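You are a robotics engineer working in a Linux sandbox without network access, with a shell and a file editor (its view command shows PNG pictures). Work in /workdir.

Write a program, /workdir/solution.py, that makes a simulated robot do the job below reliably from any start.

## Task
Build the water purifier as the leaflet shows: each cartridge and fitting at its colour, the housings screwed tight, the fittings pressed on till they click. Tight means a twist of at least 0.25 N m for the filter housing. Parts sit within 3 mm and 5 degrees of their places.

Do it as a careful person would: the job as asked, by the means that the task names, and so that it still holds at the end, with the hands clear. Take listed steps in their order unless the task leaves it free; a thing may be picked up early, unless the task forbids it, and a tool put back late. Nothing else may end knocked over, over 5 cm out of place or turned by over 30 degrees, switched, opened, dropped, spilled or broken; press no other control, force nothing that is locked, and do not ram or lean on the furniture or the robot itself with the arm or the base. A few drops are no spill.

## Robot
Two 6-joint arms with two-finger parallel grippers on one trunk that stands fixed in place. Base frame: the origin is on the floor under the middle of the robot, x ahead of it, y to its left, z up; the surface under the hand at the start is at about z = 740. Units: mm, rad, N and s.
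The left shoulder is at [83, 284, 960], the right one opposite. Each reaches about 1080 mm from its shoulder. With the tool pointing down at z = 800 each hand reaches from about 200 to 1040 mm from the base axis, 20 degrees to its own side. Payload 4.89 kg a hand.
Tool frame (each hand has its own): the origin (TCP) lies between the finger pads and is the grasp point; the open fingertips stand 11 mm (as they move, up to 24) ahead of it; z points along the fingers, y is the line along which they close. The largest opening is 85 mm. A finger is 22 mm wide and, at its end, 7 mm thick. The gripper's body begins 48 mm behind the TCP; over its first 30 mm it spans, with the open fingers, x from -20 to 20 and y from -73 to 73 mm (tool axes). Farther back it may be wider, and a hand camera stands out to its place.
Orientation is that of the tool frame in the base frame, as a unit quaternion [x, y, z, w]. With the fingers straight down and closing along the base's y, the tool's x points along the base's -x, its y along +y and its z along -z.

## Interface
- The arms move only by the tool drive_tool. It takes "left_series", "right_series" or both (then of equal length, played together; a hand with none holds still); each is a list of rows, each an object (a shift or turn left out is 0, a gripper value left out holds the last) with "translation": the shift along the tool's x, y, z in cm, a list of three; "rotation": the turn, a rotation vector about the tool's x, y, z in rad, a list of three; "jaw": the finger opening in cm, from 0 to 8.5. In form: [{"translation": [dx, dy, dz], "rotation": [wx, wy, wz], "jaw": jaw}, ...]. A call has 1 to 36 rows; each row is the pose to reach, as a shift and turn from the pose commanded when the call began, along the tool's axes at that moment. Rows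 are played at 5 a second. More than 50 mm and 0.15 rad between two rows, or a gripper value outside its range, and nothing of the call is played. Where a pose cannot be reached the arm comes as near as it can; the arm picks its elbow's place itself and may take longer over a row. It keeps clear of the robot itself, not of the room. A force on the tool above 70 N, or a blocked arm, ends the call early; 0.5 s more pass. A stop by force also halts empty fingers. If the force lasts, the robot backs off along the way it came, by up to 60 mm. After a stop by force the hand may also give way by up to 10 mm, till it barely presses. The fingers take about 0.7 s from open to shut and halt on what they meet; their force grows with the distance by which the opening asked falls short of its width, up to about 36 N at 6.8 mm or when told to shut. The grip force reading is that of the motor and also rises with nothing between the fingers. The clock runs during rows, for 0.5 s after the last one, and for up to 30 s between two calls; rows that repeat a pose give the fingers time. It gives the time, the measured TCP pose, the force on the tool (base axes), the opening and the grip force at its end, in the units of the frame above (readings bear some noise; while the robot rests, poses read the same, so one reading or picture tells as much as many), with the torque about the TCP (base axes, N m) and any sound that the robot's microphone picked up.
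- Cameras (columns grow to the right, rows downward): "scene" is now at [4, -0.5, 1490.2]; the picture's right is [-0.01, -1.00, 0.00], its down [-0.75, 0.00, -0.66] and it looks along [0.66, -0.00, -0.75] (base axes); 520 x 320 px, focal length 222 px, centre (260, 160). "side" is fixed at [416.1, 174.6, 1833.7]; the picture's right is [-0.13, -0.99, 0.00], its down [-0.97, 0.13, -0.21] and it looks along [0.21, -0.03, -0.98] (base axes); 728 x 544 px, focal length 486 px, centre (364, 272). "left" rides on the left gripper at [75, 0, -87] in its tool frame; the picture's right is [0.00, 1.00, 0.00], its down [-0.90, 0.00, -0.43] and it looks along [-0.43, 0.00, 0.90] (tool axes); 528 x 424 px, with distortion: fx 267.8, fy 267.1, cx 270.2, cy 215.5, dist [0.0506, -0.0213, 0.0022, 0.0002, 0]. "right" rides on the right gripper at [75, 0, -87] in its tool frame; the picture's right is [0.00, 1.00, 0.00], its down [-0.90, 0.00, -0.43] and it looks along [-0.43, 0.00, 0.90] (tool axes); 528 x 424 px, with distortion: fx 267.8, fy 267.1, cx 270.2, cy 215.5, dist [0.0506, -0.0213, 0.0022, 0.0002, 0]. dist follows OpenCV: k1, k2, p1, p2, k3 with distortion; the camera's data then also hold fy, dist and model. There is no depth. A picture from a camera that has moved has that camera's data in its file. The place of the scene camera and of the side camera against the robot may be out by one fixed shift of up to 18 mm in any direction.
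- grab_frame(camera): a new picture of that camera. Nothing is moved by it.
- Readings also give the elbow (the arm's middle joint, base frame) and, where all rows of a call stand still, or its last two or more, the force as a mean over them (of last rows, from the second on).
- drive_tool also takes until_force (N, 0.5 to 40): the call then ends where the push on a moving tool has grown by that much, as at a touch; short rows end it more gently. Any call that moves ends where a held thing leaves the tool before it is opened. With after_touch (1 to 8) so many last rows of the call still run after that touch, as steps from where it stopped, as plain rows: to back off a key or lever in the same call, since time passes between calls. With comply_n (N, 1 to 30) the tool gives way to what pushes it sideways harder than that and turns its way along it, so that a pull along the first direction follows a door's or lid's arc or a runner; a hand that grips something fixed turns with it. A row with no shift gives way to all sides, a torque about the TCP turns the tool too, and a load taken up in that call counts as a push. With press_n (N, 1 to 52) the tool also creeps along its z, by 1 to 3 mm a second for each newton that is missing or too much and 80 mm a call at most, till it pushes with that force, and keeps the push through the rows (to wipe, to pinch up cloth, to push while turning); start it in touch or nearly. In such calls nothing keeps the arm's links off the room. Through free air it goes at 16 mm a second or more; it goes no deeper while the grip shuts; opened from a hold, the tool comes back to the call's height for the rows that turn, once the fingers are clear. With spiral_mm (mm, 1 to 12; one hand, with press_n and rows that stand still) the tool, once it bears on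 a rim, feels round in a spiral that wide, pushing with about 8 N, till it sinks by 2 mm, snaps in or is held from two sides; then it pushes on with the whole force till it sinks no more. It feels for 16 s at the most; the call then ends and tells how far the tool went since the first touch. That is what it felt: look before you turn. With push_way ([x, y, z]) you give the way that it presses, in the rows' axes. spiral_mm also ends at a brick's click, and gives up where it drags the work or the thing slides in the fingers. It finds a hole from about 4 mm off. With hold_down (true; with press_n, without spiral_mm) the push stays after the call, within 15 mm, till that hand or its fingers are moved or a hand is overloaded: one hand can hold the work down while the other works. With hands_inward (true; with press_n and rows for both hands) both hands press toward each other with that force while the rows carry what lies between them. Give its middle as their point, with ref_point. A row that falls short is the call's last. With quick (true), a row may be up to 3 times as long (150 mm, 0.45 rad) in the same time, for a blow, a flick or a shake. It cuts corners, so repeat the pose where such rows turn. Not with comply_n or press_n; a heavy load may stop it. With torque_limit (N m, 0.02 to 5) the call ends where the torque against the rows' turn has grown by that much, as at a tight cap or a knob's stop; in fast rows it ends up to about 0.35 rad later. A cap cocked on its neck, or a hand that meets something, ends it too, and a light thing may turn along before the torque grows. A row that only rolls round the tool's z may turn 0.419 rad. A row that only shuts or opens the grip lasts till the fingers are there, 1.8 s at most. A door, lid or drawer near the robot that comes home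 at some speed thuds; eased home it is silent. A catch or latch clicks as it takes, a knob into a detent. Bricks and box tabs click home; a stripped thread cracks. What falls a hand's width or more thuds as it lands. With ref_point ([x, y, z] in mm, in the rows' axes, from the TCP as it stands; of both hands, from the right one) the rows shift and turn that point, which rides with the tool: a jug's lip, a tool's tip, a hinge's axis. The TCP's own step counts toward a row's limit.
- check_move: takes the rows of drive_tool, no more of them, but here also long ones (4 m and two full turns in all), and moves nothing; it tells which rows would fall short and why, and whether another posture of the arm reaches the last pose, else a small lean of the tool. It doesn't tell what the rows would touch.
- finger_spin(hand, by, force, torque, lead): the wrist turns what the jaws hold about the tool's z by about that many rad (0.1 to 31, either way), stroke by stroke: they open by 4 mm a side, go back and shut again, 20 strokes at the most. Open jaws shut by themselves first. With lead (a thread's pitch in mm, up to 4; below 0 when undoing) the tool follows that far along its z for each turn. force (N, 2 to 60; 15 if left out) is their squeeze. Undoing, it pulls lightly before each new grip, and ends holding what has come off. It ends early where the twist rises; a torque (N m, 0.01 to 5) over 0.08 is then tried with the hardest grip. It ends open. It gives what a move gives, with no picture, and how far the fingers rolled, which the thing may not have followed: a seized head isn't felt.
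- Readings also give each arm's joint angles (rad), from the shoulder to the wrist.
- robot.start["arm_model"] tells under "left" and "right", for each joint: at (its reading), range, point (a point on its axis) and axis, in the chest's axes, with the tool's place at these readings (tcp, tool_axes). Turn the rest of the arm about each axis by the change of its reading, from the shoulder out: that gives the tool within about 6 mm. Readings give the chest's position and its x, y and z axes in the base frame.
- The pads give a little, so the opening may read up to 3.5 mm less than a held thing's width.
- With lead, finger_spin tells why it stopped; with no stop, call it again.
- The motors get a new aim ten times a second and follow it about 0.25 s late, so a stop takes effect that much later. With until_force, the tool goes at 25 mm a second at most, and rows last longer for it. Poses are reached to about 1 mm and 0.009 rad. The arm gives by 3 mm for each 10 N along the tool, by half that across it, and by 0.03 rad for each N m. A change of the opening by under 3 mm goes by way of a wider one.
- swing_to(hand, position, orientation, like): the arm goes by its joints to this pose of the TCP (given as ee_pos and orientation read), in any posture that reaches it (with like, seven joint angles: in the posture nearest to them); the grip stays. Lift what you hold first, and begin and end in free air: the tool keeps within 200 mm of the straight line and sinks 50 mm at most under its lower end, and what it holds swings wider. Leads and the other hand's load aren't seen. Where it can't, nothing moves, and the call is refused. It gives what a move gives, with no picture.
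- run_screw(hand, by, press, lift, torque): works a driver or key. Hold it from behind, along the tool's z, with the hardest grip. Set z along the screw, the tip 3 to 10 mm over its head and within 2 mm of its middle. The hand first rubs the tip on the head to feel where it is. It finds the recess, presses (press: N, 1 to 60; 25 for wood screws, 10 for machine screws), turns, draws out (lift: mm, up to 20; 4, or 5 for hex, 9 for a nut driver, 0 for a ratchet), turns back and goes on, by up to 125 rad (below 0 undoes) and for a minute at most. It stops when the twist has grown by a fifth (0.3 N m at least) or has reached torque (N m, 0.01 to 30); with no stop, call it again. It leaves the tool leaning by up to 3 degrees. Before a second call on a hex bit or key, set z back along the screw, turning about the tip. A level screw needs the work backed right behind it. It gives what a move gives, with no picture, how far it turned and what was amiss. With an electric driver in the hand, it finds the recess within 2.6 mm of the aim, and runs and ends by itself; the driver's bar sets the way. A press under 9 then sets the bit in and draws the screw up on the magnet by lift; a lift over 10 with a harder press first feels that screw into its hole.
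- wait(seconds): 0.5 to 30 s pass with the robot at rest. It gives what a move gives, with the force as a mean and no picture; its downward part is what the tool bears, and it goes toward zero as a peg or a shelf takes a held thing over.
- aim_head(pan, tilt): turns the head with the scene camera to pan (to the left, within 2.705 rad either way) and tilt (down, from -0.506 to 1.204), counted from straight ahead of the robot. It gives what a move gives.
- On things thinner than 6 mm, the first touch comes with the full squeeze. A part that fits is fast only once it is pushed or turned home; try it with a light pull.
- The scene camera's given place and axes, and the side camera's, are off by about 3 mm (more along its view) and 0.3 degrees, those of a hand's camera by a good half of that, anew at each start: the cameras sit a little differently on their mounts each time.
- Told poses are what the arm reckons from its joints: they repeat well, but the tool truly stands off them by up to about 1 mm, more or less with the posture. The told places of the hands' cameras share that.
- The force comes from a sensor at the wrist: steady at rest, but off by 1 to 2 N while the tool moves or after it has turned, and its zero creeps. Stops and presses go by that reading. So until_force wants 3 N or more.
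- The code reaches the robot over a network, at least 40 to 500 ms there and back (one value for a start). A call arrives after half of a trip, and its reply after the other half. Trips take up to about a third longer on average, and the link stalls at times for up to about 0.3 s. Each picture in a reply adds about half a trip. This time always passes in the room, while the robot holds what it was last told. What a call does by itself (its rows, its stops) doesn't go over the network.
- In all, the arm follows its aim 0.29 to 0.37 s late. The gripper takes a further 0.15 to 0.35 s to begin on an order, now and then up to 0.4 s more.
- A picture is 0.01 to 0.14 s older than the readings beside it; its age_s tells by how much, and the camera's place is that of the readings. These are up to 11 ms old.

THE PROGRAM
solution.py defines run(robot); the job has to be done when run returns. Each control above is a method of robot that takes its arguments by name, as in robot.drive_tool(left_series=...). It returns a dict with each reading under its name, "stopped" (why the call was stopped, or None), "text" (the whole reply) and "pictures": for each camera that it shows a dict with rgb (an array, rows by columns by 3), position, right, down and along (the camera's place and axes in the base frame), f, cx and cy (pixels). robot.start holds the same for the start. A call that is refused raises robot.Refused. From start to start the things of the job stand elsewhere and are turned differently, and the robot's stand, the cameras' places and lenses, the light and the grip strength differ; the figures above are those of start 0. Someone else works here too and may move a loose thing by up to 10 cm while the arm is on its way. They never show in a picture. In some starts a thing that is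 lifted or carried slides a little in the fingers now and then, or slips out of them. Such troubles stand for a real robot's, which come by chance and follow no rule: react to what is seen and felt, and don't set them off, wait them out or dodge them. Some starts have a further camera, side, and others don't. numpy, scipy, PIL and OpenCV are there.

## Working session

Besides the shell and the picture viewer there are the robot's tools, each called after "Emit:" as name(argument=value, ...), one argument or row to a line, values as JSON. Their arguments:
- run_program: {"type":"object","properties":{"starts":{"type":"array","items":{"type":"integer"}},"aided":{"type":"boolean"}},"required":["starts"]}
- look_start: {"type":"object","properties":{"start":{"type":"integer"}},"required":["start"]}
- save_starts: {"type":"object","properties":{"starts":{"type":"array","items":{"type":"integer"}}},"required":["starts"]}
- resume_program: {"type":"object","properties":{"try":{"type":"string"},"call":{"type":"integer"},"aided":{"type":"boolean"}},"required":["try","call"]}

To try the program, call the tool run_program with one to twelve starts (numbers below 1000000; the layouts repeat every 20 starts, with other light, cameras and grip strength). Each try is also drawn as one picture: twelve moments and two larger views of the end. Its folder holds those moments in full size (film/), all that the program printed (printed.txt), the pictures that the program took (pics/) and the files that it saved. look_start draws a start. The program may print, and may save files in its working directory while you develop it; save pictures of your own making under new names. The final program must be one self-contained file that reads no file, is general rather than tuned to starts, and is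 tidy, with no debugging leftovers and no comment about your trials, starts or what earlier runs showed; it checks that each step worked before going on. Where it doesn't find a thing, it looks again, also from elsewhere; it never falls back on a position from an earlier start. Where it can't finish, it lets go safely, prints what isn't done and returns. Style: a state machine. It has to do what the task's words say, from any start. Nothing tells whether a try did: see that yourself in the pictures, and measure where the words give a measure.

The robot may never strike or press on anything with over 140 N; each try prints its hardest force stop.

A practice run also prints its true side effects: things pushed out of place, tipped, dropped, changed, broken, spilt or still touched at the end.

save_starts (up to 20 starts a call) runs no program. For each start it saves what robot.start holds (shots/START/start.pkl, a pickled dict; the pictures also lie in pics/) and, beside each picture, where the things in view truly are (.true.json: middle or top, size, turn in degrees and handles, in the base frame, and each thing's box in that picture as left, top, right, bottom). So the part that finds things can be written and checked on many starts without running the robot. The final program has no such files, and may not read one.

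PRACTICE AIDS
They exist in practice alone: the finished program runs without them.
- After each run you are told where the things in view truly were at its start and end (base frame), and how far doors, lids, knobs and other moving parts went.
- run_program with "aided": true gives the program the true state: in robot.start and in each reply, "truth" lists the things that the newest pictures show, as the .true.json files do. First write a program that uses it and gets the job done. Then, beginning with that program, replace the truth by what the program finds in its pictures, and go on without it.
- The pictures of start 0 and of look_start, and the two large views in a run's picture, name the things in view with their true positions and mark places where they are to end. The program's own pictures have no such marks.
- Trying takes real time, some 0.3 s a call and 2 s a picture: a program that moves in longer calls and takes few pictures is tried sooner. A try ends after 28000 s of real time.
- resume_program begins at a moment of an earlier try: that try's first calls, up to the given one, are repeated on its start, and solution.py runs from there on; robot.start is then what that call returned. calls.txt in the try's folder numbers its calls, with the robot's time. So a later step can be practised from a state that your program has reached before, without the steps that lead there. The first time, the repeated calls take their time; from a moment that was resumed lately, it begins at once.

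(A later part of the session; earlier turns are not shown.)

```bash
cd /workdir; cat src/70_job.py
```

```text
# ------------------------------------------------------------------ the job

SURVEY_LEVEL = 1100.0
STATIONS = (((450, 380), (720, -160)), ((740, 380), (450, -150)), ((720, 140), (450, -450)), ((450, 110), (740, -450)))
THREAD_RISE, THREAD_LEAD = 8.3, 2.9
EASY_TURN = 17.4
TIGHT_TWIST = 0.35
BEAR_AND_ROCK = ((0, 0, -2.5), (0, 2.5, 0), (0, -5, 0), (2.5, 2.5, 0), (-5, 0, 0), (2.5, 0, 0))
TRIES = 16


@dataclass(eq=False)
class Step:
    """A sort of part, its place in the base's frame, and how far it slides down over or into what bears it.
    It notes the thing that sits there, how far that was turned, and whether it has clicked or is tight."""
    kind: Kind
    place: np.ndarray
    entry: float
    thing: Thing = None
    turned: float = 0.0
    fast: bool = False
    done: bool = False

    @property
    def hover(self):
        return self.entry + 12

    @property
    def seat(self):
        """Where the part is to sit now: a housing rides on its thread till it is screwed down."""
        rise = max(0.0, THREAD_RISE - THREAD_LEAD * self.turned / (2 * np.pi))
        return shift(self.place + rise * (self.kind is HOUSING) * Z)


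def leaflet_steps():
    steps = [Step(RING, np.array([x, BOSS_Y, DECK]), 14) for x in BOSS_X]
    steps += [Step(kind, np.array([x, BOSS_Y, BOSS_TOP]), 15) for kind, x in zip(CARTRIDGES, BOSS_X)]
    steps += [Step(BUNG, np.array([x, BOSS_Y, BOSS_TOP + 80]), 10) for x in BOSS_X]
    steps += [Step(HOUSING, np.array([x, BOSS_Y, DECK + 3]), 101) for x in BOSS_X]
    pegs = dict(zip(FITTINGS, PEG_X))
    return steps + [Step(kind, np.array([pegs[kind], PEG_Y, DECK]), 14) for kind in (KNOB, GAUGE, SPOUT, ELBOW)]


State = enum.Enum("State", "SURVEY CHOOSE FIND SEARCH AIM GRASP LIFT CARRY ALIGN SET_DOWN INSERT PRESS VERIFY "
                           "REGRIP CENTRE SCREW TIGHTEN TAKE_OFF INSPECT RECOVER FINISH")


class Job:
    """The state machine.  Each state is the method of its name and gives the next state."""

    def __init__(self, robot):
        self.robot = robot
        self.hands = [Hand(robot, name) for name in HOMES]
        self.scene = Scene()
        self.planner = Planner(self.scene, self.hands)
        self.steps = leaflet_steps()
        self.hand = self.hands[0]
        self.plan = self.held = self.goal = self.origin = self.overview = None
        self.tries, self.doubtful, self.tours = 0, False, itertools.count()

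    def run(self):
        state = State.SURVEY
        while state:
            try:
                state = getattr(self, state.name.lower())()
            except (Trouble, self.robot.Refused) as trouble:
                print(f"{state.name.lower()}: {trouble}")
                state = None if state is State.FINISH else State.RECOVER

    # ---- means

    @property
    def step(self):
        return next((step for step in self.steps if not step.done), None)

    @property
    def seat(self):
        return self.scene.base.pose @ self.step.seat

    @property
    def target(self):
        """The tool's pose with the held part at its goal."""
        return (self.scene.base.pose @ self.goal if self.plan.mounts else self.plan.goal) @ inverse(self.held)

    def stacked(self, step, kind):
        """The step of the given kind that has its place over or under that of this step."""
        return min((other for other in self.steps if other.kind is kind),
                   key=lambda other: abs(other.place[0] - step.place[0]))

    def out_of_tries(self):
        self.tries += 1
        return self.tries > TRIES

    def holding(self):
        hold, opening = self.plan.hold, self.hand.opening
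        return opening > 3 and (hold.makeshift or abs(opening - hold.width) < 5)

    def check_hold(self):
        if not self.holding():
            raise Trouble(f"the {self.plan.thing.kind.name} has slipped")

    def go(self, goal):
        balls, load = hand_balls(self.hand.opening), None
        if self.held is not None:
            load = self.plan.thing
            balls = np.vstack([balls, np.insert(apply(self.held, load.kind.body.points[::3]), 3, 0, axis=1)])
        corners = self.planner.route(self.hand, goal, balls, load)
        if corners is None:
            raise Trouble("no clear way")
        self.hand.travel(corners)

    def work_with(self, chosen):
        """Parks every hand but the chosen one."""
        for self.hand in sorted(self.hands, key=lambda hand: hand is not self.hand):
            if self.hand is not chosen and not self.hand.parked:
                self.go(self.hand.home)
        self.hand = chosen or self.hand

    def look(self):
        if self.held is not None:
            self.plan.thing.pose = self.hand.tool @ self.held
        return self.hand.look()

    def look_down_on(self, point):
        """Views of a place on the table from two sides."""
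        if self.held is None:
            self.work_with(min(self.hands, key=lambda hand: np.linalg.norm(hand.arm.root - point) + 150 * hand.parked))
        views = []
        for offset in ((45, 70), (0, -70)):
            x, y = np.clip(point[:2] + offset, (380, -800), (1000, 380))
            self.go(self.hand.arm.within_reach(placed(FINGERS_DOWN, (x, y, 1020))))
            views.append(self.look())
        return views

    def check_base(self, views):
        """Measures the base, and looks for it where it has been moved; tells whether it was at its place."""
        if self.scene.confirm_base(views):
            return True
        if not self.scene.seek_base(self.look_down_on(self.scene.base.middle)):
            raise Trouble("the base is not in sight")
        return False

    def tour(self):
        """Views of the whole table, by hand; each tour takes them from other places than the last."""
        views, offset = {hand: [] for hand in self.hands}, next(self.tours) % 4 * np.array([-25.0, -30, 15])
        for places in STATIONS:
            travel_together(self.hands, [placed(FINGERS_DOWN, (*place, SURVEY_LEVEL) + offset) for place in places])
            for hand in self.hands:
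                views[hand].append(hand.look())
        return views

    def lower(self, past=5.0):
        """Lowers the part till it bears, at most so far past its goal; feels for the way in where it stops short."""
        hand, target = self.hand, self.target
        touched = hand.feel(shift(0, 0, self.shortfall()) @ target, shift(0, 0, -past) @ target, 6)
        onto_peg = self.plan.thing.kind is SPOUT and self.plan.goal[2, 2] > 0.95
        guided = self.holding() and (self.plan.mounts or onto_peg)
        if guided and touched and self.shortfall() > 3.5 and not hand.clicked:
            hand.spiral()

    def shortfall(self):
        return self.hand.tool[2, 3] - self.target[2, 3]

    def let_go(self):
        """Opens the fingers and draws them back from the part."""
        self.plan.thing.pose, self.held = self.hand.tool @ self.held, None
        self.hand.grip(max(self.plan.hold.opening, self.hand.opening + 8))
        self.hand.travel([self.plan.hold.backed(self.hand.tool)], step=15)

    def put_back(self):
        """Makes the place from which the held part was taken its goal, and gives the state that follows."""
        self.plan = replace(self.plan, goal=self.origin, mounts=False)
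        return State.CARRY

    def adopt(self, thing):
        """Notes that the thing sits at the seat of the open step, and gives the state that follows."""
        step = self.step
        step.thing, thing.mounted, step.done = thing, True, step.fast or step.kind is not HOUSING
        if step.kind in CARTRIDGES:
            self.stacked(step, BUNG).place[:2] = (inverse(self.scene.base.pose) @ thing.pose)[:2, 3]
        if not step.done:
            return State.REGRIP
        print(f"done: {step.kind.name}")
        self.plan, self.tries = None, 0
        self.planner.shunned.clear()
        self.doubtful |= bool(self.step and self.step.kind is HOUSING)
        return State.CHOOSE

    # ---- states

    def survey(self):
        """Looks over the table, finds the large things, trues the cameras on the base and finds the parts."""
        if self.out_of_tries():
            return State.FINISH
        by_hand = self.tour()
        views, scene = sum(by_hand.values(), []), self.scene
        for hand, own in by_hand.items():
            hand.white = table_white(own, scene.level)
            for view in own:
                view.balance(hand.white)
        if not scene.furnish(views):
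            return State.SURVEY
        for hand, own in by_hand.items():
            hand.mount, quality = calibrate(own, scene.base.pose)
            if quality < 0.65 or not scene.furnish(views):
                return State.SURVEY
        scene.stock(views)
        self.tries = 0
        return State.CHOOSE

    def choose(self):
        """Plans the next move for the leaflet's first open step; a part astray on the base comes first."""
        if not self.step or self.out_of_tries():
            return State.FINISH
        if self.doubtful:
            return State.INSPECT
        if self.step.thing:
            return State.REGRIP
        things = self.scene.loose(self.step.kind)
        things = [thing for thing in things if self.scene.on_deck(thing.middle)] or things
        for thing in things:
            if (self.step.fast or thing.kind not in FITTINGS) and sits_at(thing.kind, thing.pose, self.seat):
                return self.adopt(thing)
        self.plan = self.planner.mounting(things, self.seat) if things else None
        return State.AIM if self.plan else State.SEARCH

    def find(self):
        """Looks for the part round the place where it was last, and on the base."""
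        scene, thing = self.scene, self.plan.thing
        views = self.look_down_on(thing.middle)
        scene.confirm_base(views)
        scene.things.remove(thing)
        self.plan = None
        maybe_seated = thing.kind is self.step.kind and np.linalg.norm((thing.pose - self.seat)[:2, 3]) < 30
        found = scene.seek(thing.kind, views, thing.middle, 320, self.seat if maybe_seated else None)
        return State.CHOOSE if found and self.tries < TRIES / 2 else State.SEARCH

    def search(self):
        """Looks for all loose parts over the whole table, and for one that is still missing on and round the base."""
        scene, kind = self.scene, self.step.kind
        self.tries += 2
        self.work_with(None)
        scene.things = scene.besides(*scene.loose(kind))
        scene.stock(sum(self.tour().values(), []))
        if len(scene.all(kind)) < KIT[kind]:
            views = self.look_down_on(scene.base.middle)
            if self.check_base(views):
                scene.seek(kind, views, scene.base.middle, 320, self.seat)
        return State.CHOOSE

    def aim(self):
        """Looks at the part from above and from just before it."""
        plan, thing = self.plan, self.plan.thing
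        self.work_with(plan.hand)
        planned = thing.pose
        self.hand.grip(plan.hold.opening)
        self.go(self.planner.viewpoint(plan))
        views = [self.look()]
        self.scene.review(views[0], thing)
        if self.scene.confirm(thing, views):
            if apart(thing.pose, planned) > 8 or turned_apart(thing.pose, planned) > deg(20):
                return State.CHOOSE
            self.go(plan.hold.backed(plan.grasp))
            if self.scene.confirm(thing, views + [self.look()]):
                return State.GRASP if self.planner.still_clear(plan) else State.CHOOSE
        self.planner.shunned.append((plan.hand, plan.grasp))
        return State.FIND

    def grasp(self):
        """Takes the part, by a makeshift hold as deep as it goes.  One on its seat only wants setting straight."""
        plan, hand, grasp = self.plan, self.hand, self.plan.grasp
        deepest = grasp @ shift(0, 0, 3 * plan.hold.makeshift)
        if hand.feel(plan.hold.backed(grasp), deepest, 6) and (inverse(hand.tool) @ grasp)[2, 3] > 2.5:
            raise Trouble("the fingers met something")
        hand.clicked = False
        hand.grip(0)
        self.held, self.origin = inverse(plan.hold.pose), plan.thing.pose
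        self.goal = inverse(self.scene.base.pose) @ plan.goal
        if not self.holding():
            self.let_go()
            raise Trouble(f"the fingers did not get the {plan.thing.kind.name}")
        on_seat = plan.mounts and sits_at(plan.thing.kind, self.origin, self.seat, slack=2)
        return State.INSERT if on_seat else State.LIFT

    def lift(self):
        """Raises the part straight up; off the base warily, since it may be caught there or stir other parts.
        A housing that its thread holds is turned back."""
        hand, thing = self.hand, self.plan.thing
        raised = shift(0, 0, self.planner.lift(thing, self.origin)) @ hand.tool
        if not self.scene.on_deck(thing.middle):
            hand.travel([raised], step=12)
            return State.CARRY
        self.doubtful = True
        turns_back = [0.25] * 4 if thing.kind is HOUSING and thing.upright else []
        while hand.feel(hand.tool, placed(hand.tool, raised[:3, 3]), 8) and self.holding():
            if not turns_back:
                self.let_go()
                raise Trouble(f"the {thing.kind.name} is caught")
            hand.twist(self.plan.hold, -turns_back.pop(), lead=THREAD_LEAD)
        return State.CARRY

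    def carry(self):
        """Brings the part over its goal, higher than all that is mounted, and checks the base."""
        top = max(thing.top for thing in self.scene.built)
        rise = max(top - self.seat[2, 3], self.step.hover) + 20 if self.plan.mounts else 50
        self.go(self.hand.arm.within_reach(shift(0, 0, rise) @ self.target))
        self.overview = self.look()
        return State.ALIGN if not self.plan.mounts or self.check_base([self.overview]) else State.RECOVER

    def align(self):
        """Hovers close over the goal; measures the base and how the part sits in the fingers."""
        thing = self.plan.thing
        self.go(shift(0, 0, self.step.hover if self.plan.mounts else 25) @ self.target)
        view = self.look()
        if self.plan.mounts:
            self.check_hold()
            self.scene.confirm_base([view])
        x, y, z = view.tool[:3, :3].T
        views, body = [self.overview.taken_from(view.tool), view], thing.kind.seen_at(thing.pose).body
        turns = [y] if thing.kind.round else [y, thing.pose[:3, 2]]
        pose, quality = refit(body, thing.pose, views, freedom([x]), freedom([x, z], turns))
        if quality > PRESENT and not self.plan.hold.blind:
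            self.held = inverse(view.tool) @ (with_heading(thing.kind, pose, views) if self.plan.mounts else pose)
        if self.plan.mounts and turned_apart(self.target, view.tool) > deg(20):
            return self.put_back()
        return State.INSERT if self.plan.mounts else State.SET_DOWN

    def set_down(self):
        """Leaves the part at a spot from which it is taken anew."""
        self.lower()
        self.let_go()
        self.plan.thing.pose[2, 3] = self.plan.goal[2, 3]
        return State.CHOOSE if self.scene.confirm(self.plan.thing, [self.look()]) else State.FIND

    def insert(self):
        """Lowers the part onto its seat.  A housing is let go just over its thread, to centre itself on it.
        A part that has slid up in the fingers sinks the last bit by itself."""
        kind = self.step.kind
        self.lower(-3 if kind is HOUSING else 5)
        self.check_hold()
        if kind in FITTINGS:
            return State.PRESS
        if self.shortfall() > (5 if kind is HOUSING else self.step.entry - 2.5):
            raise Trouble(f"the {kind.name} did not go home")
        self.let_go()
        return State.VERIFY

    def press(self):
        """Presses a fitting, and rocks it where it is canted, till it clicks.
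        The hand bears on it while the fingers open, since a light pull would pop it off."""
        hand, step = self.hand, self.step
        if not hand.clicked and self.shortfall() < 8:
            hand.feel(hand.tool, shift(0, 0, -self.shortfall() - 9) @ hand.tool, 14)
        for nudge in BEAR_AND_ROCK if hand.clicked or abs(self.shortfall()) < 8 else ():
            hand.follow([shift(self.seat[:3, :3] @ nudge) @ hand.tool] * 3)
            if hand.clicked:
                break
        else:
            raise Trouble(f"the {step.kind.name} did not click")
        self.let_go()
        step.fast = hand.clicked
        if not step.fast:
            print(f"the {step.kind.name} has popped off")
        return State.VERIFY if step.fast else State.CHOOSE

    def verify(self):
        """Looks whether the part that was let go sits at its seat."""
        thing, view = self.plan.thing, self.look()
        self.scene.confirm_base([view])
        if self.scene.confirm_seat(thing, self.seat, [view]) or self.step.fast:
            return self.adopt(thing)
        self.doubtful = True
        return State.FIND

    def regrip(self):
        """Checks the bung under the housing, and puts round the housing the fingers that can turn it best."""
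        self.plan = self.planner.screwing(self.step.thing, self.seat)
        if not self.plan:
            raise Trouble("no hand can turn the housing")
        hand, hold = self.plan.hand, self.plan.hold
        self.goal = inverse(self.scene.base.pose) @ self.plan.goal
        self.work_with(hand)
        hand.grip(hold.opening)
        self.go(hand.arm.within_reach(hold.backed(self.plan.goal @ hold.pose)))
        view = self.look()
        if not self.check_base([view]):
            return State.CHOOSE
        if not self.step.turned and not shows_through(self.stacked(self.step, BUNG).thing, view):
            print("the bung under the housing is not at its seat")
            return State.TAKE_OFF
        grasp = self.scene.base.pose @ self.goal @ hold.pose
        if hand.feel(hold.backed(grasp, 0.7), grasp, 6):
            raise Trouble("the fingers met something")
        offset = np.linalg.norm((self.step.thing.pose - self.seat)[:2, 3])
        return State.CENTRE if offset > 1.5 or self.tries > 1 else State.SCREW

    def centre(self):
        """Nudges the housing onto the middle of its thread, from two ways at right angles."""
        hand, hold = self.hand, self.plan.hold
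        low = self.planner.spin(hand, hand.tool, hold, self.step.thing)[0]
        for angle in (0, min(np.pi / 2, hand.roll - low)):
            hand.twist(hold, angle)
            hand.grip(0)
            hand.grip(hold.opening)
        return State.SCREW

    def screw(self):
        """Turns the housing by one stroke of the wrist, slowly near the end of the thread."""
        hand, step, hold = self.hand, self.step, self.plan.hold
        low, high = self.planner.spin(hand, hand.tool, hold, step.thing)
        hand.twist(hold, hand.roll - high)
        hand.grip(0)
        resisted = False
        while hand.roll > low + 0.1 and not resisted:
            before, easy = hand.roll, EASY_TURN - step.turned
            angle, speed, limit = (easy, FAST_ROLL, 0.55) if easy > 0.5 else (0.8, 0.08, 0.3)
            resisted = hand.twist(hold, min(angle, before - low), speed, THREAD_LEAD, torque_limit=limit)
            step.turned += before - hand.roll
        hand.grip(hold.opening)
        if resisted:
            return State.TIGHTEN
        if step.turned < 2 * EASY_TURN:
            return State.SCREW
        print("the housing does not draw tight")
        hand.travel([hold.backed(hand.tool)], step=15)
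        return State.TAKE_OFF

    def tighten(self):
        """Turns the housing on by small steps, and measures the twist that it bears against that of open fingers."""
        hand, hold = self.hand, self.plan.hold
        hand.twist(hold, min(0, hand.roll - self.planner.spin(hand, hand.tool, hold, self.step.thing)[0] - 0.3))
        hand.grip(0)
        slack = hand.torque
        for _ in range(10):
            hand.twist(hold, 0.025)
            if hand.torque - slack > TIGHT_TWIST + 0.15:
                break
        borne = hand.torque
        hand.grip(hold.opening)
        if borne - hand.torque < TIGHT_TWIST:
            return State.FINISH if self.out_of_tries() else State.SCREW
        print(f"the housing bears {borne - hand.torque:.2f} N m")
        self.step.fast = True
        hand.travel([hold.backed(hand.tool)], step=15)
        return State.VERIFY

    def take_off(self):
        """Plans to put the housing aside, so that what is under it can be inspected."""
        step = self.step
        self.plan = self.planner.removal(step.thing)
        step.thing.mounted, step.thing, step.turned = False, None, 0.0
        return State.AIM if self.plan else State.CHOOSE

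    def inspect(self):
        """Checks that the parts that merely lie on the base are still there: after a trouble, and before a housing."""
        scene, views = self.scene, self.look_down_on(self.scene.base.middle)
        self.doubtful = not self.check_base(views)
        for step in self.steps if not self.doubtful else ():
            bare = step.done and not step.fast and not self.stacked(step, HOUSING).thing
            plain = [view for view in views if bare and scene.in_sight(step.thing, view) > 0.35]
            if plain and not scene.confirm_seat(step.thing, scene.base.pose @ step.seat, plain):
                print(f"a {step.kind.name} has left its seat")
                scene.things.remove(step.thing)
                step.thing, step.done = None, False
        return State.CHOOSE

    def recover(self):
        """Backs off after a trouble.  A part that is still held is tried again, or else put back."""
        hand, plan = self.hand, self.plan
        if self.out_of_tries():
            return State.FINISH
        hand.pause()
        self.doubtful |= bool(self.scene.things and self.scene.on_deck(hand.tool[:3, 3]))
        if self.held is not None and hand.opening > 3:
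            if apart(hand.tool, self.target) < self.step.hover:
                hand.feel(hand.tool, shift(0, 0, self.step.hover - self.shortfall()) @ hand.tool, 15)
            if self.tries % 3 == 0 or not self.holding():
                self.planner.shunned.append((hand, self.target))
                return self.put_back()
            return State.CARRY
        if self.held is not None:
            plan.thing.pose, self.held = self.scene.settled(plan.thing.kind, hand.tool @ self.held), None
        elif plan:
            self.planner.shunned.append((plan.hand, plan.grasp))
            hand.grip(plan.hold.opening)
        if plan and apart(hand.tool, plan.grasp) < plan.hold.back:
            hand.travel([plan.hold.backed(hand.tool)], step=10)
        return State.FIND if plan and not self.step.thing else State.CHOOSE

    def finish(self):
        """Tells what is not done, sets down what is still held, and takes the hands away."""
        for step in self.steps:
            if not step.done:
                print(f"not done: {step.kind.name}")
        if self.held is not None:
            self.put_back()
            self.go(shift(0, 0, 25) @ self.target)
            self.set_down()
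        self.work_with(None)
        if sum(hand.clicks for hand in self.hands) < sum(step.fast for step in self.steps if step.kind in FITTINGS):
            print("not done: a fitting has popped off again")


def run(robot):
    Job(robot).run()
```

```bash
cd /workdir; cat src/40_hand.py src/00_head.py
```

```text
# ------------------------------------------------------------------ moving a hand

HOMES = {"left": (380, 330, 1250), "right": (380, -500, 1250)}
MOST_ROWS = 36
STEP, TWIST, FAST_ROLL = 46.0, 0.14, 0.38


class Trouble(Exception):
    """Something did not go as planned."""


class Hand:
    """One arm with its gripper and its camera."""

    def __init__(self, robot, name):
        self.robot, self.name, self.reply = robot, name, robot.start
        self.arm = Arm(np.add(robot.start["chest position"], robot.start["arm_model"][name]["point"][0]))
        self.home = placed(FINGERS_DOWN, HOMES[name])
        self.mount, self.white, self.picture = CAMERA_MOUNT, None, None
        self.clicked, self.clicks = False, 0

    def note(self, reply):
        """Keeps a reply.  Its sounds tell whether the fitting at hand is clicked on, and how many are in all."""
        self.reply, heard = reply, str(reply.get("heard"))
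        change = ("snap" in heard or "click" in heard) - ("pop" in heard)
        if change:
            self.clicked, self.clicks = change > 0, self.clicks + change

    def reading(self, key):
        return np.array(self.reply[f"{self.name}_{key}"])

    @property
    def tool(self):
        return placed(turn(Rotation.from_quat(self.reading("orientation")).as_rotvec()), self.reading("ee_pos"))

    @property
    def opening(self):
        return float(self.reading("width").clip(0, WIDEST))

    @property
    def roll(self):
        return float(self.arm.roll(self.tool))

    @property
    def torque(self):
        return float(self.reading("wrist_torque")[2])

    @property
    def parked(self):
        return apart(self.tool, self.home) < 10

    def distance_when_parked(self, points):
        """The distance of points from upright posts that hold the parked hand, its shoulder and the trunk."""
        feet = np.array([self.home[:3, 3] + (-30, 0, 90), self.arm.root * (1, 0.83, 0), (-20, 0, 0)])
        offsets = np.minimum(points[..., None, :] - feet, (np.inf, np.inf, 0))
        return (np.sqrt(np.einsum("...i,...i", offsets, offsets)) - (130, 168, 130)).min(-1)

    def outlook(self, tool, opening):
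        """A view that only tells what the camera would have in sight from a pose."""
        return View(self.picture, tool, opening, self.mount)

    def look(self):
        self.picture = self.robot.grab_frame(camera=self.name)["pictures"][self.name]
        view = View(self.picture, self.tool, self.opening, self.mount)
        if self.white is not None:
            view.balance(self.white)
        return view

    def rows(self, tools):
        moves = inverse(self.tool) @ np.array(tools)
        return [{"translation": (move[:3, 3] / 10).tolist(), "rotation": rotvec_of(move).tolist()} for move in moves]

    def play(self, rows, **options):
        """Plays the rows of one call; tells whether it was stopped."""
        self.note(self.robot.drive_tool(**{f"{self.name}_series": rows}, **options))
        return bool(self.reply["stopped"])

    def follow(self, tools, **options):
        """Goes through any number of poses, turning by under half a turn a call; tells whether it was stopped."""
        while tools:
            rows = self.rows(tools[:MOST_ROWS])
            rows = list(itertools.takewhile(lambda row: np.linalg.norm(row["rotation"]) < 2.95, rows))
            if self.play(rows, **options):
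                return True
            tools = tools[len(rows):] if apart(self.tool, tools[len(rows) - 1]) < 10 else []
        return False

    def travel(self, corners, step=STEP):
        """Goes from corner to corner through free air, pausing for a row at each."""
        for way in (corners, corners[-1:]):
            lines = [self.arm.line(start, end, step, TWIST) + [end] for start, end in zip([self.tool, *way], way)]
            if self.follow(sum(lines, [])):
                raise Trouble(self.reply["stopped"])
            if apart(self.tool, way[-1]) < 4 and turned_apart(self.tool, way[-1]) < 0.05:
                return
        raise Trouble("the arm fell short of its aim")

    def feel(self, start, end, force):
        """Goes slowly from the start to the end, or till it touches; tells whether it touched."""
        tools = self.arm.line(start, end, max(2.5, apart(start, end) / 30), TWIST)
        touched = self.follow(self.arm.line(self.tool, start, 4, TWIST / 2) + tools, until_force=force)
        if "blocked" in self.reply["stopped"] if touched else apart(self.tool, end) > 10:
            raise Trouble("the arm fell short of its aim")
        return touched

    def spiral(self):
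        """Feels round for the way straight down."""
        self.play([{"translation": [0, 0, 0]}] * 6, press_n=10, spiral_mm=4, push_way=(-self.tool[2, :3]).tolist())

    def pause(self):
        self.note(self.robot.wait(seconds=1))

    def grip(self, opening):
        if abs(opening - self.opening) > 2:
            self.play([{"jaw": float(np.clip(opening, 0, WIDEST)) / 10}])

    def twist(self, hold, angle, step=FAST_ROLL, lead=0.0, **options):
        """Turns the tool round the axis of a part, along a thread of the given lead; tells whether it was stopped."""
        axis = -hold.pose[2, :3]
        step = min(step, FAST_ROLL if axis[2] > 0.999 else TWIST)
        rows = [{"translation": (hold.turning(a, lead)[:3, 3] / 10).tolist(), "rotation": (a * axis).tolist()}
                for a in np.linspace(0, angle, int(abs(angle) / step) + 2)[1:MOST_ROWS + 1]]
        return abs(angle) > 0.02 and self.play(rows, **options)


def travel_together(hands, goals):
    """Brings both hands straight to poses with the fingers down."""
    lines = [hand.arm.line(hand.tool, goal, STEP, TWIST) for hand, goal in zip(hands, goals)]
    count = max(map(len, lines)) + 1
    series = {f"{hand.name}_series": hand.rows(line + line[-1:] * (count - len(line)))
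              for hand, line in zip(hands, lines)}
    reply = hands[0].robot.drive_tool(**series)
    for hand in hands:
        hand.note(reply)
"""Builds the water purifier: rings, cartridges, bungs, housings, then the four fittings.

Every part is found in the hand cameras by its colour and measured by fitting its outline.
Grasps are chosen against a model of the arm and of all that stands on the table.  A state
machine (class Job) takes one part after another through find, grasp, carry, mount and verify.
Units are mm, rad, N and s; a pose is a 4 x 4 matrix in the base frame.
"""
import copy
import enum
import functools
import itertools
from dataclasses import dataclass, replace

import cv2
import numpy as np
from scipy.spatial.transform import Rotation

# ------------------------------------------------------------------ geometry

X, Y, Z = np.eye(3)
deg, inverse = np.radians, np.linalg.inv


def unit(v):
    v = np.asarray(v, float)
    return v / np.maximum(np.linalg.norm(v, axis=-1, keepdims=True), 1e-9)


def shift(*v):
    pose = np.eye(4)
    pose[:3, 3] = np.hstack(v)
    return pose


def turn(rotvec):
    pose = np.eye(4)
    pose[:3, :3] = cv2.Rodrigues(np.asarray(rotvec, float))[0]
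    return pose


def apply(pose, points):
    return np.asarray(points, float) @ pose[:3, :3].T + pose[:3, 3]


def placed(pose, position):
    out = pose.copy()
    out[:3, 3] = position
    return out


def apart(a, b):
    return np.linalg.norm(a[:3, 3] - b[:3, 3])


def rotvec_of(pose):
    return Rotation.from_matrix(pose[:3, :3]).as_rotvec()


def turned_apart(a, b):
    return np.linalg.norm(rotvec_of(inverse(a) @ b))


def heading(v):
    return np.arctan2(v[1], v[0])


def angle_between(a, b):
    return np.arccos(np.clip(unit(a) @ unit(b), -1, 1))


def circle(count):
    a = np.arange(count) * 2 * np.pi / count
    return np.stack([np.cos(a), np.sin(a), 0 * a], 1)


def spaced(a, b, step):
    """Evenly spread points between a and b, the ends left out."""
    a, b = np.asarray(a, float), np.asarray(b, float)
    count = max(1, int(np.linalg.norm(b - a) / step))
    return a + np.multiply.outer((np.arange(count) + 0.5) / count, b - a)
```

```bash
cd /workdir; cat src/50_plan.py src/22_arm.py src/20_grip.py
```

```text
# ------------------------------------------------------------------ planning

ROOMY = 12.0
TIGHT = 2.0
LIFT = 35.0


@dataclass(eq=False)
class Hold:
    """A way to hold a part: the tool's pose in the part's frame, and how far it backs off to be clear.
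    Holds of one family differ only in their heading.  A makeshift hold serves only to move a part aside."""
    width: float
    pose: np.ndarray
    cost: float
    family: int
    blind: bool = False
    makeshift: bool = False
    back: float = 0.0

    @property
    def opening(self):
        return self.width + (6 if self.makeshift else 12)

    def backed(self, tool, share=1.0):
        return tool @ shift(0, 0, -share * self.back)

    def turning(self, angle, lead=0.0):
        """The tool's move, in its own frame, that screws the part down by an angle."""
        return inverse(self.pose) @ shift(0, 0, -lead * angle / (2 * np.pi)) @ turn(-angle * Z) @ self.pose


def clear_holds(body, holds, gap):
    """Those of the holds in which the hand clears the part itself."""
    for hold in holds:
        hold.back = tip_ahead(hold.width) - apply(inverse(hold.pose), body.points)[:, 2].min() + 22
        way = np.array([hold.backed(hold.pose, share) for share in np.linspace(0, 1, 8)])
        balls = carried(way, hand_balls(hold.opening))
        if (body.distance(balls[..., :3]) - balls[..., 3]).min() > gap:
            yield hold


@functools.lru_cache(None)
def proper_holds(kind):
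    holds, tilts = [], {way * tilt for way in (-1, 1) for tilt in (0, 10, 20, 30, 45, 60, 90, 120, 135, 150, 180)}
    for family, (grip, tilt) in enumerate(itertools.product(kind.grips, sorted(tilts))):
        leaning = turn(deg(tilt) * Y) @ FINGERS_DOWN @ shift(0, 0, grip.beyond - tip_ahead(grip.width))
        holds += [Hold(grip.width, shift(grip.point) @ turn(deg(angle) * Z) @ leaning, grip.cost, family, grip.blind)
                  for angle in grip.headings]
    return list(clear_holds(kind.body, holds, 4))


def makeshift_holds(thing):
    """Pinches from above with the fingertips, across any of a part's solids and at any heading."""
    body, across, holds = thing.kind.body, np.arange(-40, 41), []
    between = np.array([[(x, y, z) for y in across] for x in (-11, -5, 0, 5, 11) for z in (0, -6, -14)])
    cores = np.vstack([solid.core for solid in body.solids])
    for point, angle, tilt in itertools.product(cores, range(0, 360, 15), (-25, 0, 25)):
        pose = placed(inverse(thing.pose) @ turn(deg(angle) * Z) @ turn(deg(tilt) * Y) @ FINGERS_DOWN, point)
        air = across[body.distance(apply(pose, between)).min(0) > 0]
        low, high = air[air < 0].max(initial=-WIDEST), air[air > 0].min(initial=WIDEST)
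        width = float(high - low - 1)
        if width < 70:
            pose = pose @ shift(0, (low + high) / 2, 1 - tip_ahead(width))
            cost = width / 5 + np.linalg.norm(point - body.middle) / 20
            holds.append(Hold(width, pose, cost, len(holds), makeshift=True))
    return list(clear_holds(body, holds, 1.5))


@dataclass
class Options:
    """What it costs each hand, by each of the holds, to take or leave a thing somewhere."""
    holds: list
    costs: np.ndarray


@dataclass
class Plan:
    """A hand takes a thing by a hold and brings it to a goal, which is its seat or a free spot."""
    cost: float
    hand: "Hand"
    thing: Thing
    hold: Hold
    goal: np.ndarray
    mounts: bool = True

    @property
    def grasp(self):
        return self.thing.pose @ self.hold.pose


def cheapest(plans):
    return min((plan for plan in plans if plan and np.isfinite(plan.cost)), key=lambda plan: plan.cost, default=None)


class Planner:
    """Chooses holds, spots and ways that keep a hand clear of the scene and of the other hand.
    It shuns the tool poses at which something went wrong, the more so for the hand to which it happened."""

    def __init__(self, scene, hands):
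        self.scene, self.hands = scene, hands
        self.shunned = []

    def room(self, hand, tools, of_hand, skip, enough):
        """How far the hand stays from everything at each pose, counted up to `enough`."""
        balls = hand.arm.balls(tools, of_hand)
        points, radii = balls[..., :3], balls[..., 3]
        low, high = points.reshape(-1, 3).min(0), points.reshape(-1, 3).max(0)
        gaps = np.minimum(radii + enough, self.scene.from_wall(points))
        for thing in self.scene.besides(skip):
            if np.linalg.norm(thing.middle - thing.middle.clip(low, high)) < thing.kind.body.extent + 60 + enough:
                level = points[..., 2] - radii - enough < thing.top
                gaps[level] = thing.distance(points[level], gaps[level])
        for other in self.hands:
            if other is not hand:
                gaps = np.minimum(gaps, other.distance_when_parked(points))
        grounded = points[..., 2] - 1.15 * radii - self.scene.level < TRAY_FLOOR
        grounded[grounded] = (points[..., 2] - 1.15 * radii)[grounded] < self.scene.floor(points[grounded])
        return np.where(grounded, 0, gaps - radii).min(-1)

    def lift(self, thing, pose):
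        """How far a thing moves straight up from a pose; a housing on the base has to clear its cartridge."""
        return HOUSING.body.height if thing.kind is HOUSING and self.scene.on_deck(pose[:3, 3]) else LIFT

    def options(self, thing, pose, holds):
        """The options to take or leave the thing at a pose."""
        tools, rise = pose @ np.array([hold.pose for hold in holds]), self.lift(thing, pose)
        lean = np.degrees(np.arccos(np.clip(-tools[:, 2, 2], -1, 1)))
        moves = [-share * np.array([[hold.back] for hold in holds]) * tools[:, :3, 2] for share in (0, 0.3, 0.6, 1)]
        sweeps = np.repeat(tools[:, None], 6, 1)
        sweeps[..., :3, 3] += np.stack(np.broadcast_arrays(*moves, rise / 2 * Z, rise * Z), 1)
        costs = np.array([hand.arm.strain(sweeps).max(1) for hand in self.hands])
        costs += lean / 12 + 2 * ramp(lean, 45, 62) + [hold.cost for hold in holds]
        for hand, other in self.shunned:
            near = np.linalg.norm(tools[:, :3, 3] - other[:3, 3], axis=1) < 25
            costs += 3 * near * ramp((tools[:, :3, :3] * other[:3, :3]).sum((1, 2)), 2.5, 3)
            costs[self.hands.index(hand)] += 2 * near
        costs[:, (lean > 62) | (abs(tools[:, 2, 1]) > 0.25)] = np.inf
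        openings = np.array([hold.opening for hold in holds])
        for (k, hand), opening in itertools.product(enumerate(self.hands), set(openings)):
            fair = np.isfinite(costs[k]) & (openings == opening)
            if fair.any():
                room = self.room(hand, sweeps[fair], hand_balls(opening), thing, ROOMY).min(1)
                least = 0.1 if holds[0].makeshift else TIGHT
                costs[k, fair] += np.where(room > least, 4 * ramp(room, ROOMY, least) ** 2, np.inf)
        return Options(holds, costs)

    def pairing(self, thing, taking, goal, leaving, mounts=True):
        """The best plan by the options to take the thing and to leave it at the goal."""
        holds = taking.holds
        poses, families = np.array([hold.pose for hold in holds]), np.array([hold.family for hold in holds])
        any_heading = thing.kind.round and not (mounts and thing.kind.keyed)
        first, second = np.nonzero(families[:, None] == families if any_heading else np.eye(len(holds)))
        plans = []
        for k, hand in enumerate(self.hands):
            now, then, last = (hand.arm.roll(tools) for tools in (hand.tool, thing.pose @ poses, goal @ poses))
            costs = taking.costs[k, first] + leaving.costs[k, second] + 0.3 * hand.parked
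            costs += 0.15 * (abs(then[first] - now) + abs(last[second] - then[first]))
            hold, seated = holds[first[costs.argmin()]], holds[second[costs.argmin()]]
            plans.append(Plan(costs.min(), hand, thing, hold, goal @ seated.pose @ inverse(hold.pose), mounts))
        return cheapest(plans)

    def free_spots(self, thing, near, count):
        """Places on the bare table with room round them, the handiest first."""
        points = np.mgrid[400:900:12, -500:500:12, self.scene.level:self.scene.level + 1].reshape(3, -1).T
        room = np.minimum(self.scene.margin(points) - 15, 90) * ~self.scene.on_tray(points, 0)
        for other in self.scene.besides(thing):
            room = other.distance(points + 10 * Z, room)
        costs = np.linalg.norm(points - near, axis=1) - 4 * room
        costs[room < thing.kind.body.half[:2].max() + 12] = np.inf
        spots = []
        while len(spots) < count and np.isfinite(costs.min()):
            spots.append(points[costs.argmin()])
            costs[np.linalg.norm(points - spots[-1], axis=1) < 90] = np.inf
        return spots

    def stopovers(self, thing, taking, spots, rest):
        """Plans that leave the thing at one of the spots, resting in the given way.  A spout stands only on its peg."""
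        pegged = thing.kind is SPOUT and rest[2, 2] > 0.95
        spots = [self.scene.spout_peg] if pegged else spots
        angles = range(0, 360, 45 if has_heading(thing.kind, rest) else 360)
        for spot, angle in itertools.product(spots, angles) if np.isfinite(taking.costs.min()) else ():
            goal = shift(spot) @ turn(deg(angle) * Z) @ rest
            points = apply(goal, thing.kind.body.points)
            if pegged or min(other.distance(points, 10).min() for other in self.scene.besides(thing)) > 8:
                plan = self.pairing(thing, taking, goal, self.options(thing, goal, taking.holds), mounts=False)
                if plan:
                    yield replace(plan, cost=plan.cost + 4)

    def mounting(self, things, seat):
        """The best next move that brings one of the things to the seat, or nearer to it.  A part may first
        have to be stood up, before that laid on its side, or turned where it lies."""
        kind, holds = things[0].kind, proper_holds(things[0].kind)
        leaving = self.options(things[0], seat, holds)
        takings = {thing: self.options(thing, thing.pose, holds) for thing in things}
        standing, *tipped = kind.resting()

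        def direct(thing, taking):
            heading_unsure = kind.keyed and not thing.upright
            return None if heading_unsure else self.pairing(thing, taking, seat, leaving)

        def stood_up(thing, taking):
            spot = np.append(thing.middle[:2], self.scene.level)
            return cheapest([direct(thing, taking), *self.stopovers(thing, taking, [spot], standing)])

        def detours(thing, taking, rest, sequel):
            spots, pose = self.free_spots(thing, (thing.middle + seat[:3, 3]) / 2, 5), thing.pose
            for plan in self.stopovers(thing, taking, spots, rest):
                thing.pose = plan.goal
                onward = sequel(thing, self.options(thing, plan.goal, holds))
                thing.pose = pose
                yield onward and replace(plan, cost=plan.cost + onward.cost)

        def by_standing(thing):
            return detours(thing, takings[thing], standing, direct)

        def by_laying(thing):
            level = [rest for rest in tipped if abs(rest[2, 2]) < 0.1]
            return (plan for rest in level for plan in detours(thing, takings[thing], rest, stood_up))

        def by_turning(thing):
            return detours(thing, self.options(thing, thing.pose, makeshift_holds(thing)), thing.rest, stood_up)

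        best = cheapest(direct(thing, takings[thing]) for thing in things)
        for dear, way in ((9, by_standing), (22, by_laying), (np.inf, by_turning)):
            if not best or best.cost > dear:
                best = cheapest([best, *(plan for thing in things for plan in way(thing))])
        return best or self.clearing(things)

    def removal(self, thing):
        """A plan that takes a part to a free spot: standing if it can, else as it lies."""
        def by(holds, rest):
            return cheapest(self.stopovers(thing, self.options(thing, thing.pose, holds), spots, rest))

        spots = self.free_spots(thing, thing.middle, 3)
        return by(proper_holds(thing.kind), next(thing.kind.resting())) or by(makeshift_holds(thing), thing.rest)

    def clearing(self, things):
        """A plan that takes one of the things out of a cramped place, or else a loose part that is in the way."""
        def gap(other):
            return min(other.distance(thing.middle[None], 100)[0] * (other is not thing) for thing in things)

        loose = [other for kind in KIT for other in self.scene.loose(kind) if gap(other) < 90]
        return next(filter(None, map(self.removal, sorted(loose, key=gap))), None)

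    def still_clear(self, plan):
        tools = np.array([shift(0, 0, 1) @ plan.grasp])
        return self.room(plan.hand, tools, hand_balls(plan.hold.opening), plan.thing, ROOMY)[0] > 0

    def viewpoint(self, plan):
        """A clear pose above the grasp, and beside it if there is room, that shows the part from a second angle."""
        hand, opening, before = plan.hand, plan.hold.opening, plan.hold.backed(plan.grasp)
        rise = max(self.scene.level + 180 - before[2, 3], 40)
        raised = (shift(0, 0, rise) @ before, before @ shift(0, 0, -rise), before)
        tools = np.array([hand.arm.within_reach(tool @ shift(0, side, 0)) for tool in raised for side in (45, -45, 0)])
        seen = np.array([self.scene.in_sight(plan.thing, hand.outlook(tool, opening)) for tool in tools])
        return tools[(self.room(hand, tools, hand_balls(opening), None, 25) + 20 * seen.clip(0, 0.8)).round().argmax()]

    def spin(self, hand, tool, hold, thing):
        """The longest range of the last joint through which the hand can turn round the thing."""
        rolls = np.linspace(-2.9, 2.9, 59)
        tools = np.array([tool @ hold.turning(angle) for angle in hand.arm.roll(tool) - rolls])
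        room = self.room(hand, tools, hand_balls(hold.opening), thing, ROOMY)
        clear = np.isfinite(hand.arm.strain(tools) + hand.arm.strain(hold.backed(tools))) & (room > TIGHT)
        runs = [[roll for roll, _ in run] for free, run in itertools.groupby(zip(rolls, clear), lambda e: e[1]) if free]
        longest = max(runs, key=len, default=[0])
        return longest[0], longest[-1]

    def screwing(self, thing, seat):
        """A plan that takes a seated housing at the start of the longest stroke; a far one with a leaning hand."""
        steep = {hold.family: hold for hold in proper_holds(thing.kind) if hold.pose[2, 2] < -0.9}
        plans = []
        for hand, hold in itertools.product(self.hands, steep.values()):
            low, high = self.spin(hand, seat @ hold.pose, hold, thing)
            start = seat @ hold.pose @ hold.turning(hand.arm.roll(seat @ hold.pose) - high)
            cost = hand.arm.strain(hold.backed(start)) + 0.5 * hand.parked + 100 * (1 + hold.pose[2, 2]) + low - high
            plans.append(Plan(cost if high - low > 0.6 else np.inf, hand, thing, hold, start @ inverse(hold.pose)))
        return cheapest(plans)

    def route(self, hand, goal, of_hand, skip, slope=0.0):
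        """The corners of the shortest clear way to the goal: straight, or up, across and down again.
        Where it cannot rise or sink on the spot, it does so over a share of the way, the slope."""
        start, best, least = hand.tool, None, np.inf
        inward = slope * (goal - start)[:2, 3]
        for level in np.arange(min(start[2, 3], goal[2, 3]), 1280, 30):
            raised = [hand.arm.within_reach(shift(way * inward, level - end[2, 3]) @ end)
                      for end, way in ((start, 1), (goal, -1)) if level > end[2, 3] + 5]
            corners = [start, *raised, goal]
            tools = np.array(sum((hand.arm.line(a, b, 10, 0.07) for a, b in zip(corners, corners[1:])), [start]))
            if len(tools) > least:
                break
            room = self.room(hand, tools, of_hand, skip, 25)
            passable = room[-1] > -2 and room.min() > min(TIGHT, room[0] - 1, room[-1] - 1)
            cost = len(tools) + (((25 - room) / 5) ** 2).sum() + 30 * np.isinf(hand.arm.strain(tools[2:-1])).sum()
            if passable and cost < least:
                best, least = corners[1:], cost
        return best if best or slope > 0.3 else self.route(hand, goal, of_hand, skip, slope + 0.2)


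def hand_balls(opening):
    """Balls (x, y, z, radius) in the tool frame that together hold the gripper and its camera."""
    gap, tip = opening / 2, tip_ahead(opening)
    knuckle, knee = (0, gap + 17, tip - 53, 14), (0, 51 + 0.11 * opening, -60 - 0.26 * opening, 14)
    finger = np.array([
        *[(x, gap + 3.5, tip - 3.5, 3.5) for x in (-7.5, 0, 7.5)],
        *[(x, gap + r, tip - z, r) for x in (-4.5, 4.5) for z, r in ((12, 6.5), (22, 7), (33, 7))],
        *[(x, gap + 8, tip - 49, 9) for x in (-11, 11)],
        *np.linspace(knuckle, knee, 3), (0, 14, -68, 19), (0, 40, -90, 22), (-40, 8, -105, 20)])
    body = [(0, 0, z, 44) for z in (-105, -140, -175, -210)] + [(80, 0, -104, 30), (52, 0, -125, 20)]
    return np.vstack([finger, finger * (1, -1, 1, 1), body])


def carried(poses, balls):
    """The balls as they stand at each of the poses."""
    points = balls[:, :3] @ poses[..., :3, :3].swapaxes(-1, -2) + poses[..., None, :3, 3]
    return np.concatenate([points, np.broadcast_to(balls[:, 3:], points[..., :1].shape)], -1)


class Arm:
    """The geometry of one arm with its elbow up.  Its methods take arrays of tool poses."""
    TOOL, LINK, OFFSET = 242.0, 100.0, 134.0
    FOLDED, STRETCHED = 153.0, 812.0
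    ROLL = 2.95

    def __init__(self, root):
        self.root, self.side = root, np.sign(root[1])

    def wrist(self, positions, axes):
        """The wrist's last pivot, the way of the link before it, and the normal of the arm's plane."""
        pivot = positions - self.TOOL * axes
        x, y = np.moveaxis(pivot - self.root, -1, 0)[:2]
        pan = np.arctan2(y, x) + self.side * np.arcsin(self.OFFSET / np.hypot(x, y).clip(self.OFFSET))
        normal = np.stack([-np.sin(pan), np.cos(pan), 0 * pan], -1)
        return pivot, unit(np.cross(axes, normal)), normal

    def roll(self, tools):
        """The angle of the last joint; it falls as the tool turns about its z."""
        link = self.wrist(tools[..., :3, 3], tools[..., :3, 2])[1]
        return np.arctan2(-(link * tools[..., :3, 1]).sum(-1), -(link * tools[..., :3, 0]).sum(-1))

    def rolled(self, positions, axes, rolls):
        """The tool poses with these positions, z axes and angles of the last joint."""
        link = self.wrist(positions, axes)[1]
        x = np.sin(rolls)[..., None] * np.cross(axes, link) - np.cos(rolls)[..., None] * link
        tools = np.zeros(x.shape[:-1] + (4, 4))
        tools[..., :3, :] = np.stack(np.broadcast_arrays(x, np.cross(axes, x), axes, positions), -1)
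        tools[..., 3, 3] = 1
        return tools

    def strain(self, tools):
        """A cost that grows near the arm's limits and is endless beyond them."""
        pivot, link, normal = self.wrist(tools[..., :3, 3], tools[..., :3, 2])
        span = np.linalg.norm(np.cross(pivot - self.LINK * link - self.root, normal), axis=-1)
        roll, sideways = abs(self.roll(tools)), abs((tools[..., :3, 2] * normal).sum(-1))
        shares = np.array([ramp(span, 740, self.STRETCHED), ramp(span, 300, self.FOLDED),
                           ramp(roll, 2.6, self.ROLL), ramp(sideways, 0.6, 0.88)])
        return np.where(shares.max(0) < 1, (shares ** 2).sum(0), np.inf)

    def wrist_balls(self, tools):
        pivot, link, normal = self.wrist(tools[..., :3, 3], tools[..., :3, 2])
        points = np.stack([pivot] + [pivot - self.LINK * link + self.side * d * normal for d in (0, 70, 140)], -2)
        return np.concatenate([points, np.full(points[..., :1].shape, 58)], -1)

    def balls(self, tools, of_hand):
        return np.concatenate([carried(tools, of_hand), self.wrist_balls(tools)], -2)

    def within_reach(self, tool):
        """The nearest pose that the arm reaches on the level line from its root."""
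        way = unit((tool[:3, 3] - self.root) * (1, 1, 0))
        tools = np.array([shift(d * way) @ tool for d in sorted(range(-250, 120, 5), key=abs)])
        return tools[np.isfinite(self.strain(tools)).argmax()]

    def line(self, start, end, step, twist):
        """Poses on the straight way to the end, at most a step and a twist apart, with an even roll."""
        def spread(count):
            return self.rolled(np.linspace(start[:3, 3], end[:3, 3], count + 1),
                               unit(np.linspace(start[:3, 2], end[:3, 2], count + 1)),
                               np.linspace(self.roll(start), self.roll(end), count + 1))

        trial = Rotation.from_matrix(spread(16)[:, :3, :3])
        turning = 16 * (trial[1:] * trial[:-1].inv()).magnitude().max()
        return list(spread(int(max(apart(start, end) / step, turning / twist)) + 1)[1:])


# ------------------------------------------------------------------ the gripper and the arm

CAMERA_MOUNT = np.array([[0, -0.9026, -0.4304, 75], [1, 0, 0, 0], [0, -0.4304, 0.9026, -87.3], [0, 0, 0, 1]])
FINGERS_DOWN = turn(np.pi * Y)
WIDEST = 85.0


def tip_ahead(opening):
    """How far the fingertips stand ahead of the TCP; they move on an arc."""
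    return np.sqrt(57.5 ** 2 - (opening / 2 - 5.7) ** 2) - 33


def finger_pieces(opening):
    """The fingers, their links and the palm as convex pieces in the tool frame."""
    gap, tip = opening / 2, tip_ahead(opening)
    knee = (62 + 0.11 * opening, -57 - 0.26 * opening)
    outlines = [
        (11, [(gap, tip), (gap + 7, tip), (gap + 13, tip - 12), (gap + 14, tip - 40), (gap, tip - 40)]),
        (14, [(gap + 1, tip - 38), (gap + 15, tip - 38), (gap + 30, tip - 47), (knee[0] + 3, knee[1]),
              (knee[0] - 10, knee[1] - 6), (gap + 1, tip - 48)]),
        (20, [(gap + 2, tip - 41), (gap + 13, tip - 41), (gap + 14, tip - 48), (22, -92), (7, -88)]),
        (14, [(0, -50), (16, -50), (28, -60), (0, -60)]),
        (30, [(0, -67), (30, -67), (38, -95), (0, -95)])]
    return [np.array([(x, side * y, z) for x in (-half, half) for y, z in outline], float)
            for half, outline in outlines for side in (-1, 1)]


def pads_body():
    """The outlines of the wide open fingertips as the hand's own camera sees them."""
    gap, tip = 42.6, tip_ahead(85.2)
    lines = (((11, gap + 1.5, tip - 3.7), (11, gap + 6, tip - 3.7), Z),
             ((-6, gap, tip - 0.5), (8, gap, tip - 0.5), -Y),
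             ((-10.7, gap, tip - 7), (-10.7, gap, tip - 33), -Y),
             ((11, gap + 6.6, tip - 1.5), (11, gap + 6.6, tip - 7), Y))
    rows = [edge_rows(spaced(a, b, 0.7) * side, unit(np.subtract(b, a)) * side, out * side, DARK)
            for a, b, out in lines for side in ((1, -1, 1), (1, 1, 1))]
    return Body([Block((-1, -1, -1), (1, 1, 1))], [Mark(np.vstack(rows), unit(X - Z))])


PADS = pads_body()
```

```bash
cd /workdir; ls runs | tail -25; ls runs/045*305* | head; cat runs/045*305*/printed.txt; tail -60 runs/045*305*/calls.txt | cut -c1-260
```

```text
041_start119
042_start220
043_start220
044_start220
044_start223
044_start224
044_start225
044_start227
044_start228
044_start229
044_start230
044_start231
044_start232
044_start239
044_start242
045_start300
045_start301
045_start302
045_start303
045_start304
045_start305
045_start306
045_start307
045_start308
045_start309
calls.txt
film
film.png
pics
printed.txt
solution.py
done: sealing ring
done: sealing ring
done: sealing ring
done: sediment cartridge
done: carbon cartridge
done: membrane cartridge
done: top bung
done: top bung
done: top bung
the housing bears 0.69 N m
done: filter housing
the housing bears 0.55 N m
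done: filter housing
the housing bears 0.91 N m
done: filter housing
done: tap knob
done: pressure gauge
carry: stopped in row 1 (left hand): the held thing left the tool; the commanded pose is now the measured one
grasp: the fingers did not get the spout
recover: the arm fell short of its aim
recover: the arm fell short of its aim
recover: the arm fell short of its aim
recover: the arm fell short of its aim
recover: the arm fell short of its aim
recover: the arm fell short of its aim
recover: the arm fell short of its aim
recover: the arm fell short of its aim
recover: the arm fell short of its aim
recover: the arm fell short of its aim
recover: the arm fell short of its aim
recover: the arm fell short of its aim
recover: the arm fell short of its aim
not done: spout
not done: inlet elbow
369 715.3 s drive_tool
370 716.7 s drive_tool
371 717.5 s drive_tool
372 719.0 s wait
373 721.3 s drive_tool
374 727.7 s drive_tool
375 728.8 s drive_tool
376 731.5 s drive_tool
377 731.5 s grab_frame
378 733.2 s drive_tool
379 733.3 s grab_frame
380 738.4 s drive_tool
381 743.6 s drive_tool
382 743.7 s grab_frame
383 745.3 s drive_tool
384 745.3 s grab_frame
385 753.4 s drive_tool
386 754.9 s drive_tool
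387 756.3 s drive_tool
388 758.6 s drive_tool
389 760.1 s wait
390 761.0 s drive_tool
391 761.9 s drive_tool
392 763.4 s wait
393 764.3 s drive_tool
394 765.1 s drive_tool
395 766.7 s wait
396 767.5 s drive_tool
397 768.4 s drive_tool
398 769.9 s wait
399 770.8 s drive_tool
400 771.6 s drive_tool
401 773.2 s wait
402 774.0 s drive_tool
403 774.9 s drive_tool
404 776.5 s wait
405 777.3 s drive_tool
406 778.2 s drive_tool
407 779.7 s wait
408 780.6 s drive_tool
409 781.4 s drive_tool
410 783.0 s wait
411 783.9 s drive_tool
412 784.7 s drive_tool
413 786.2 s wait
414 787.1 s drive_tool
415 788.0 s drive_tool
416 789.5 s wait
417 790.4 s drive_tool
418 791.2 s drive_tool
419 792.8 s wait
420 793.6 s drive_tool
421 794.5 s drive_tool
422 796.0 s wait
423 796.9 s drive_tool
424 797.8 s drive_tool
425 799.3 s wait
426 800.2 s drive_tool
427 801.0 s drive_tool
428 806.5 s drive_tool
```

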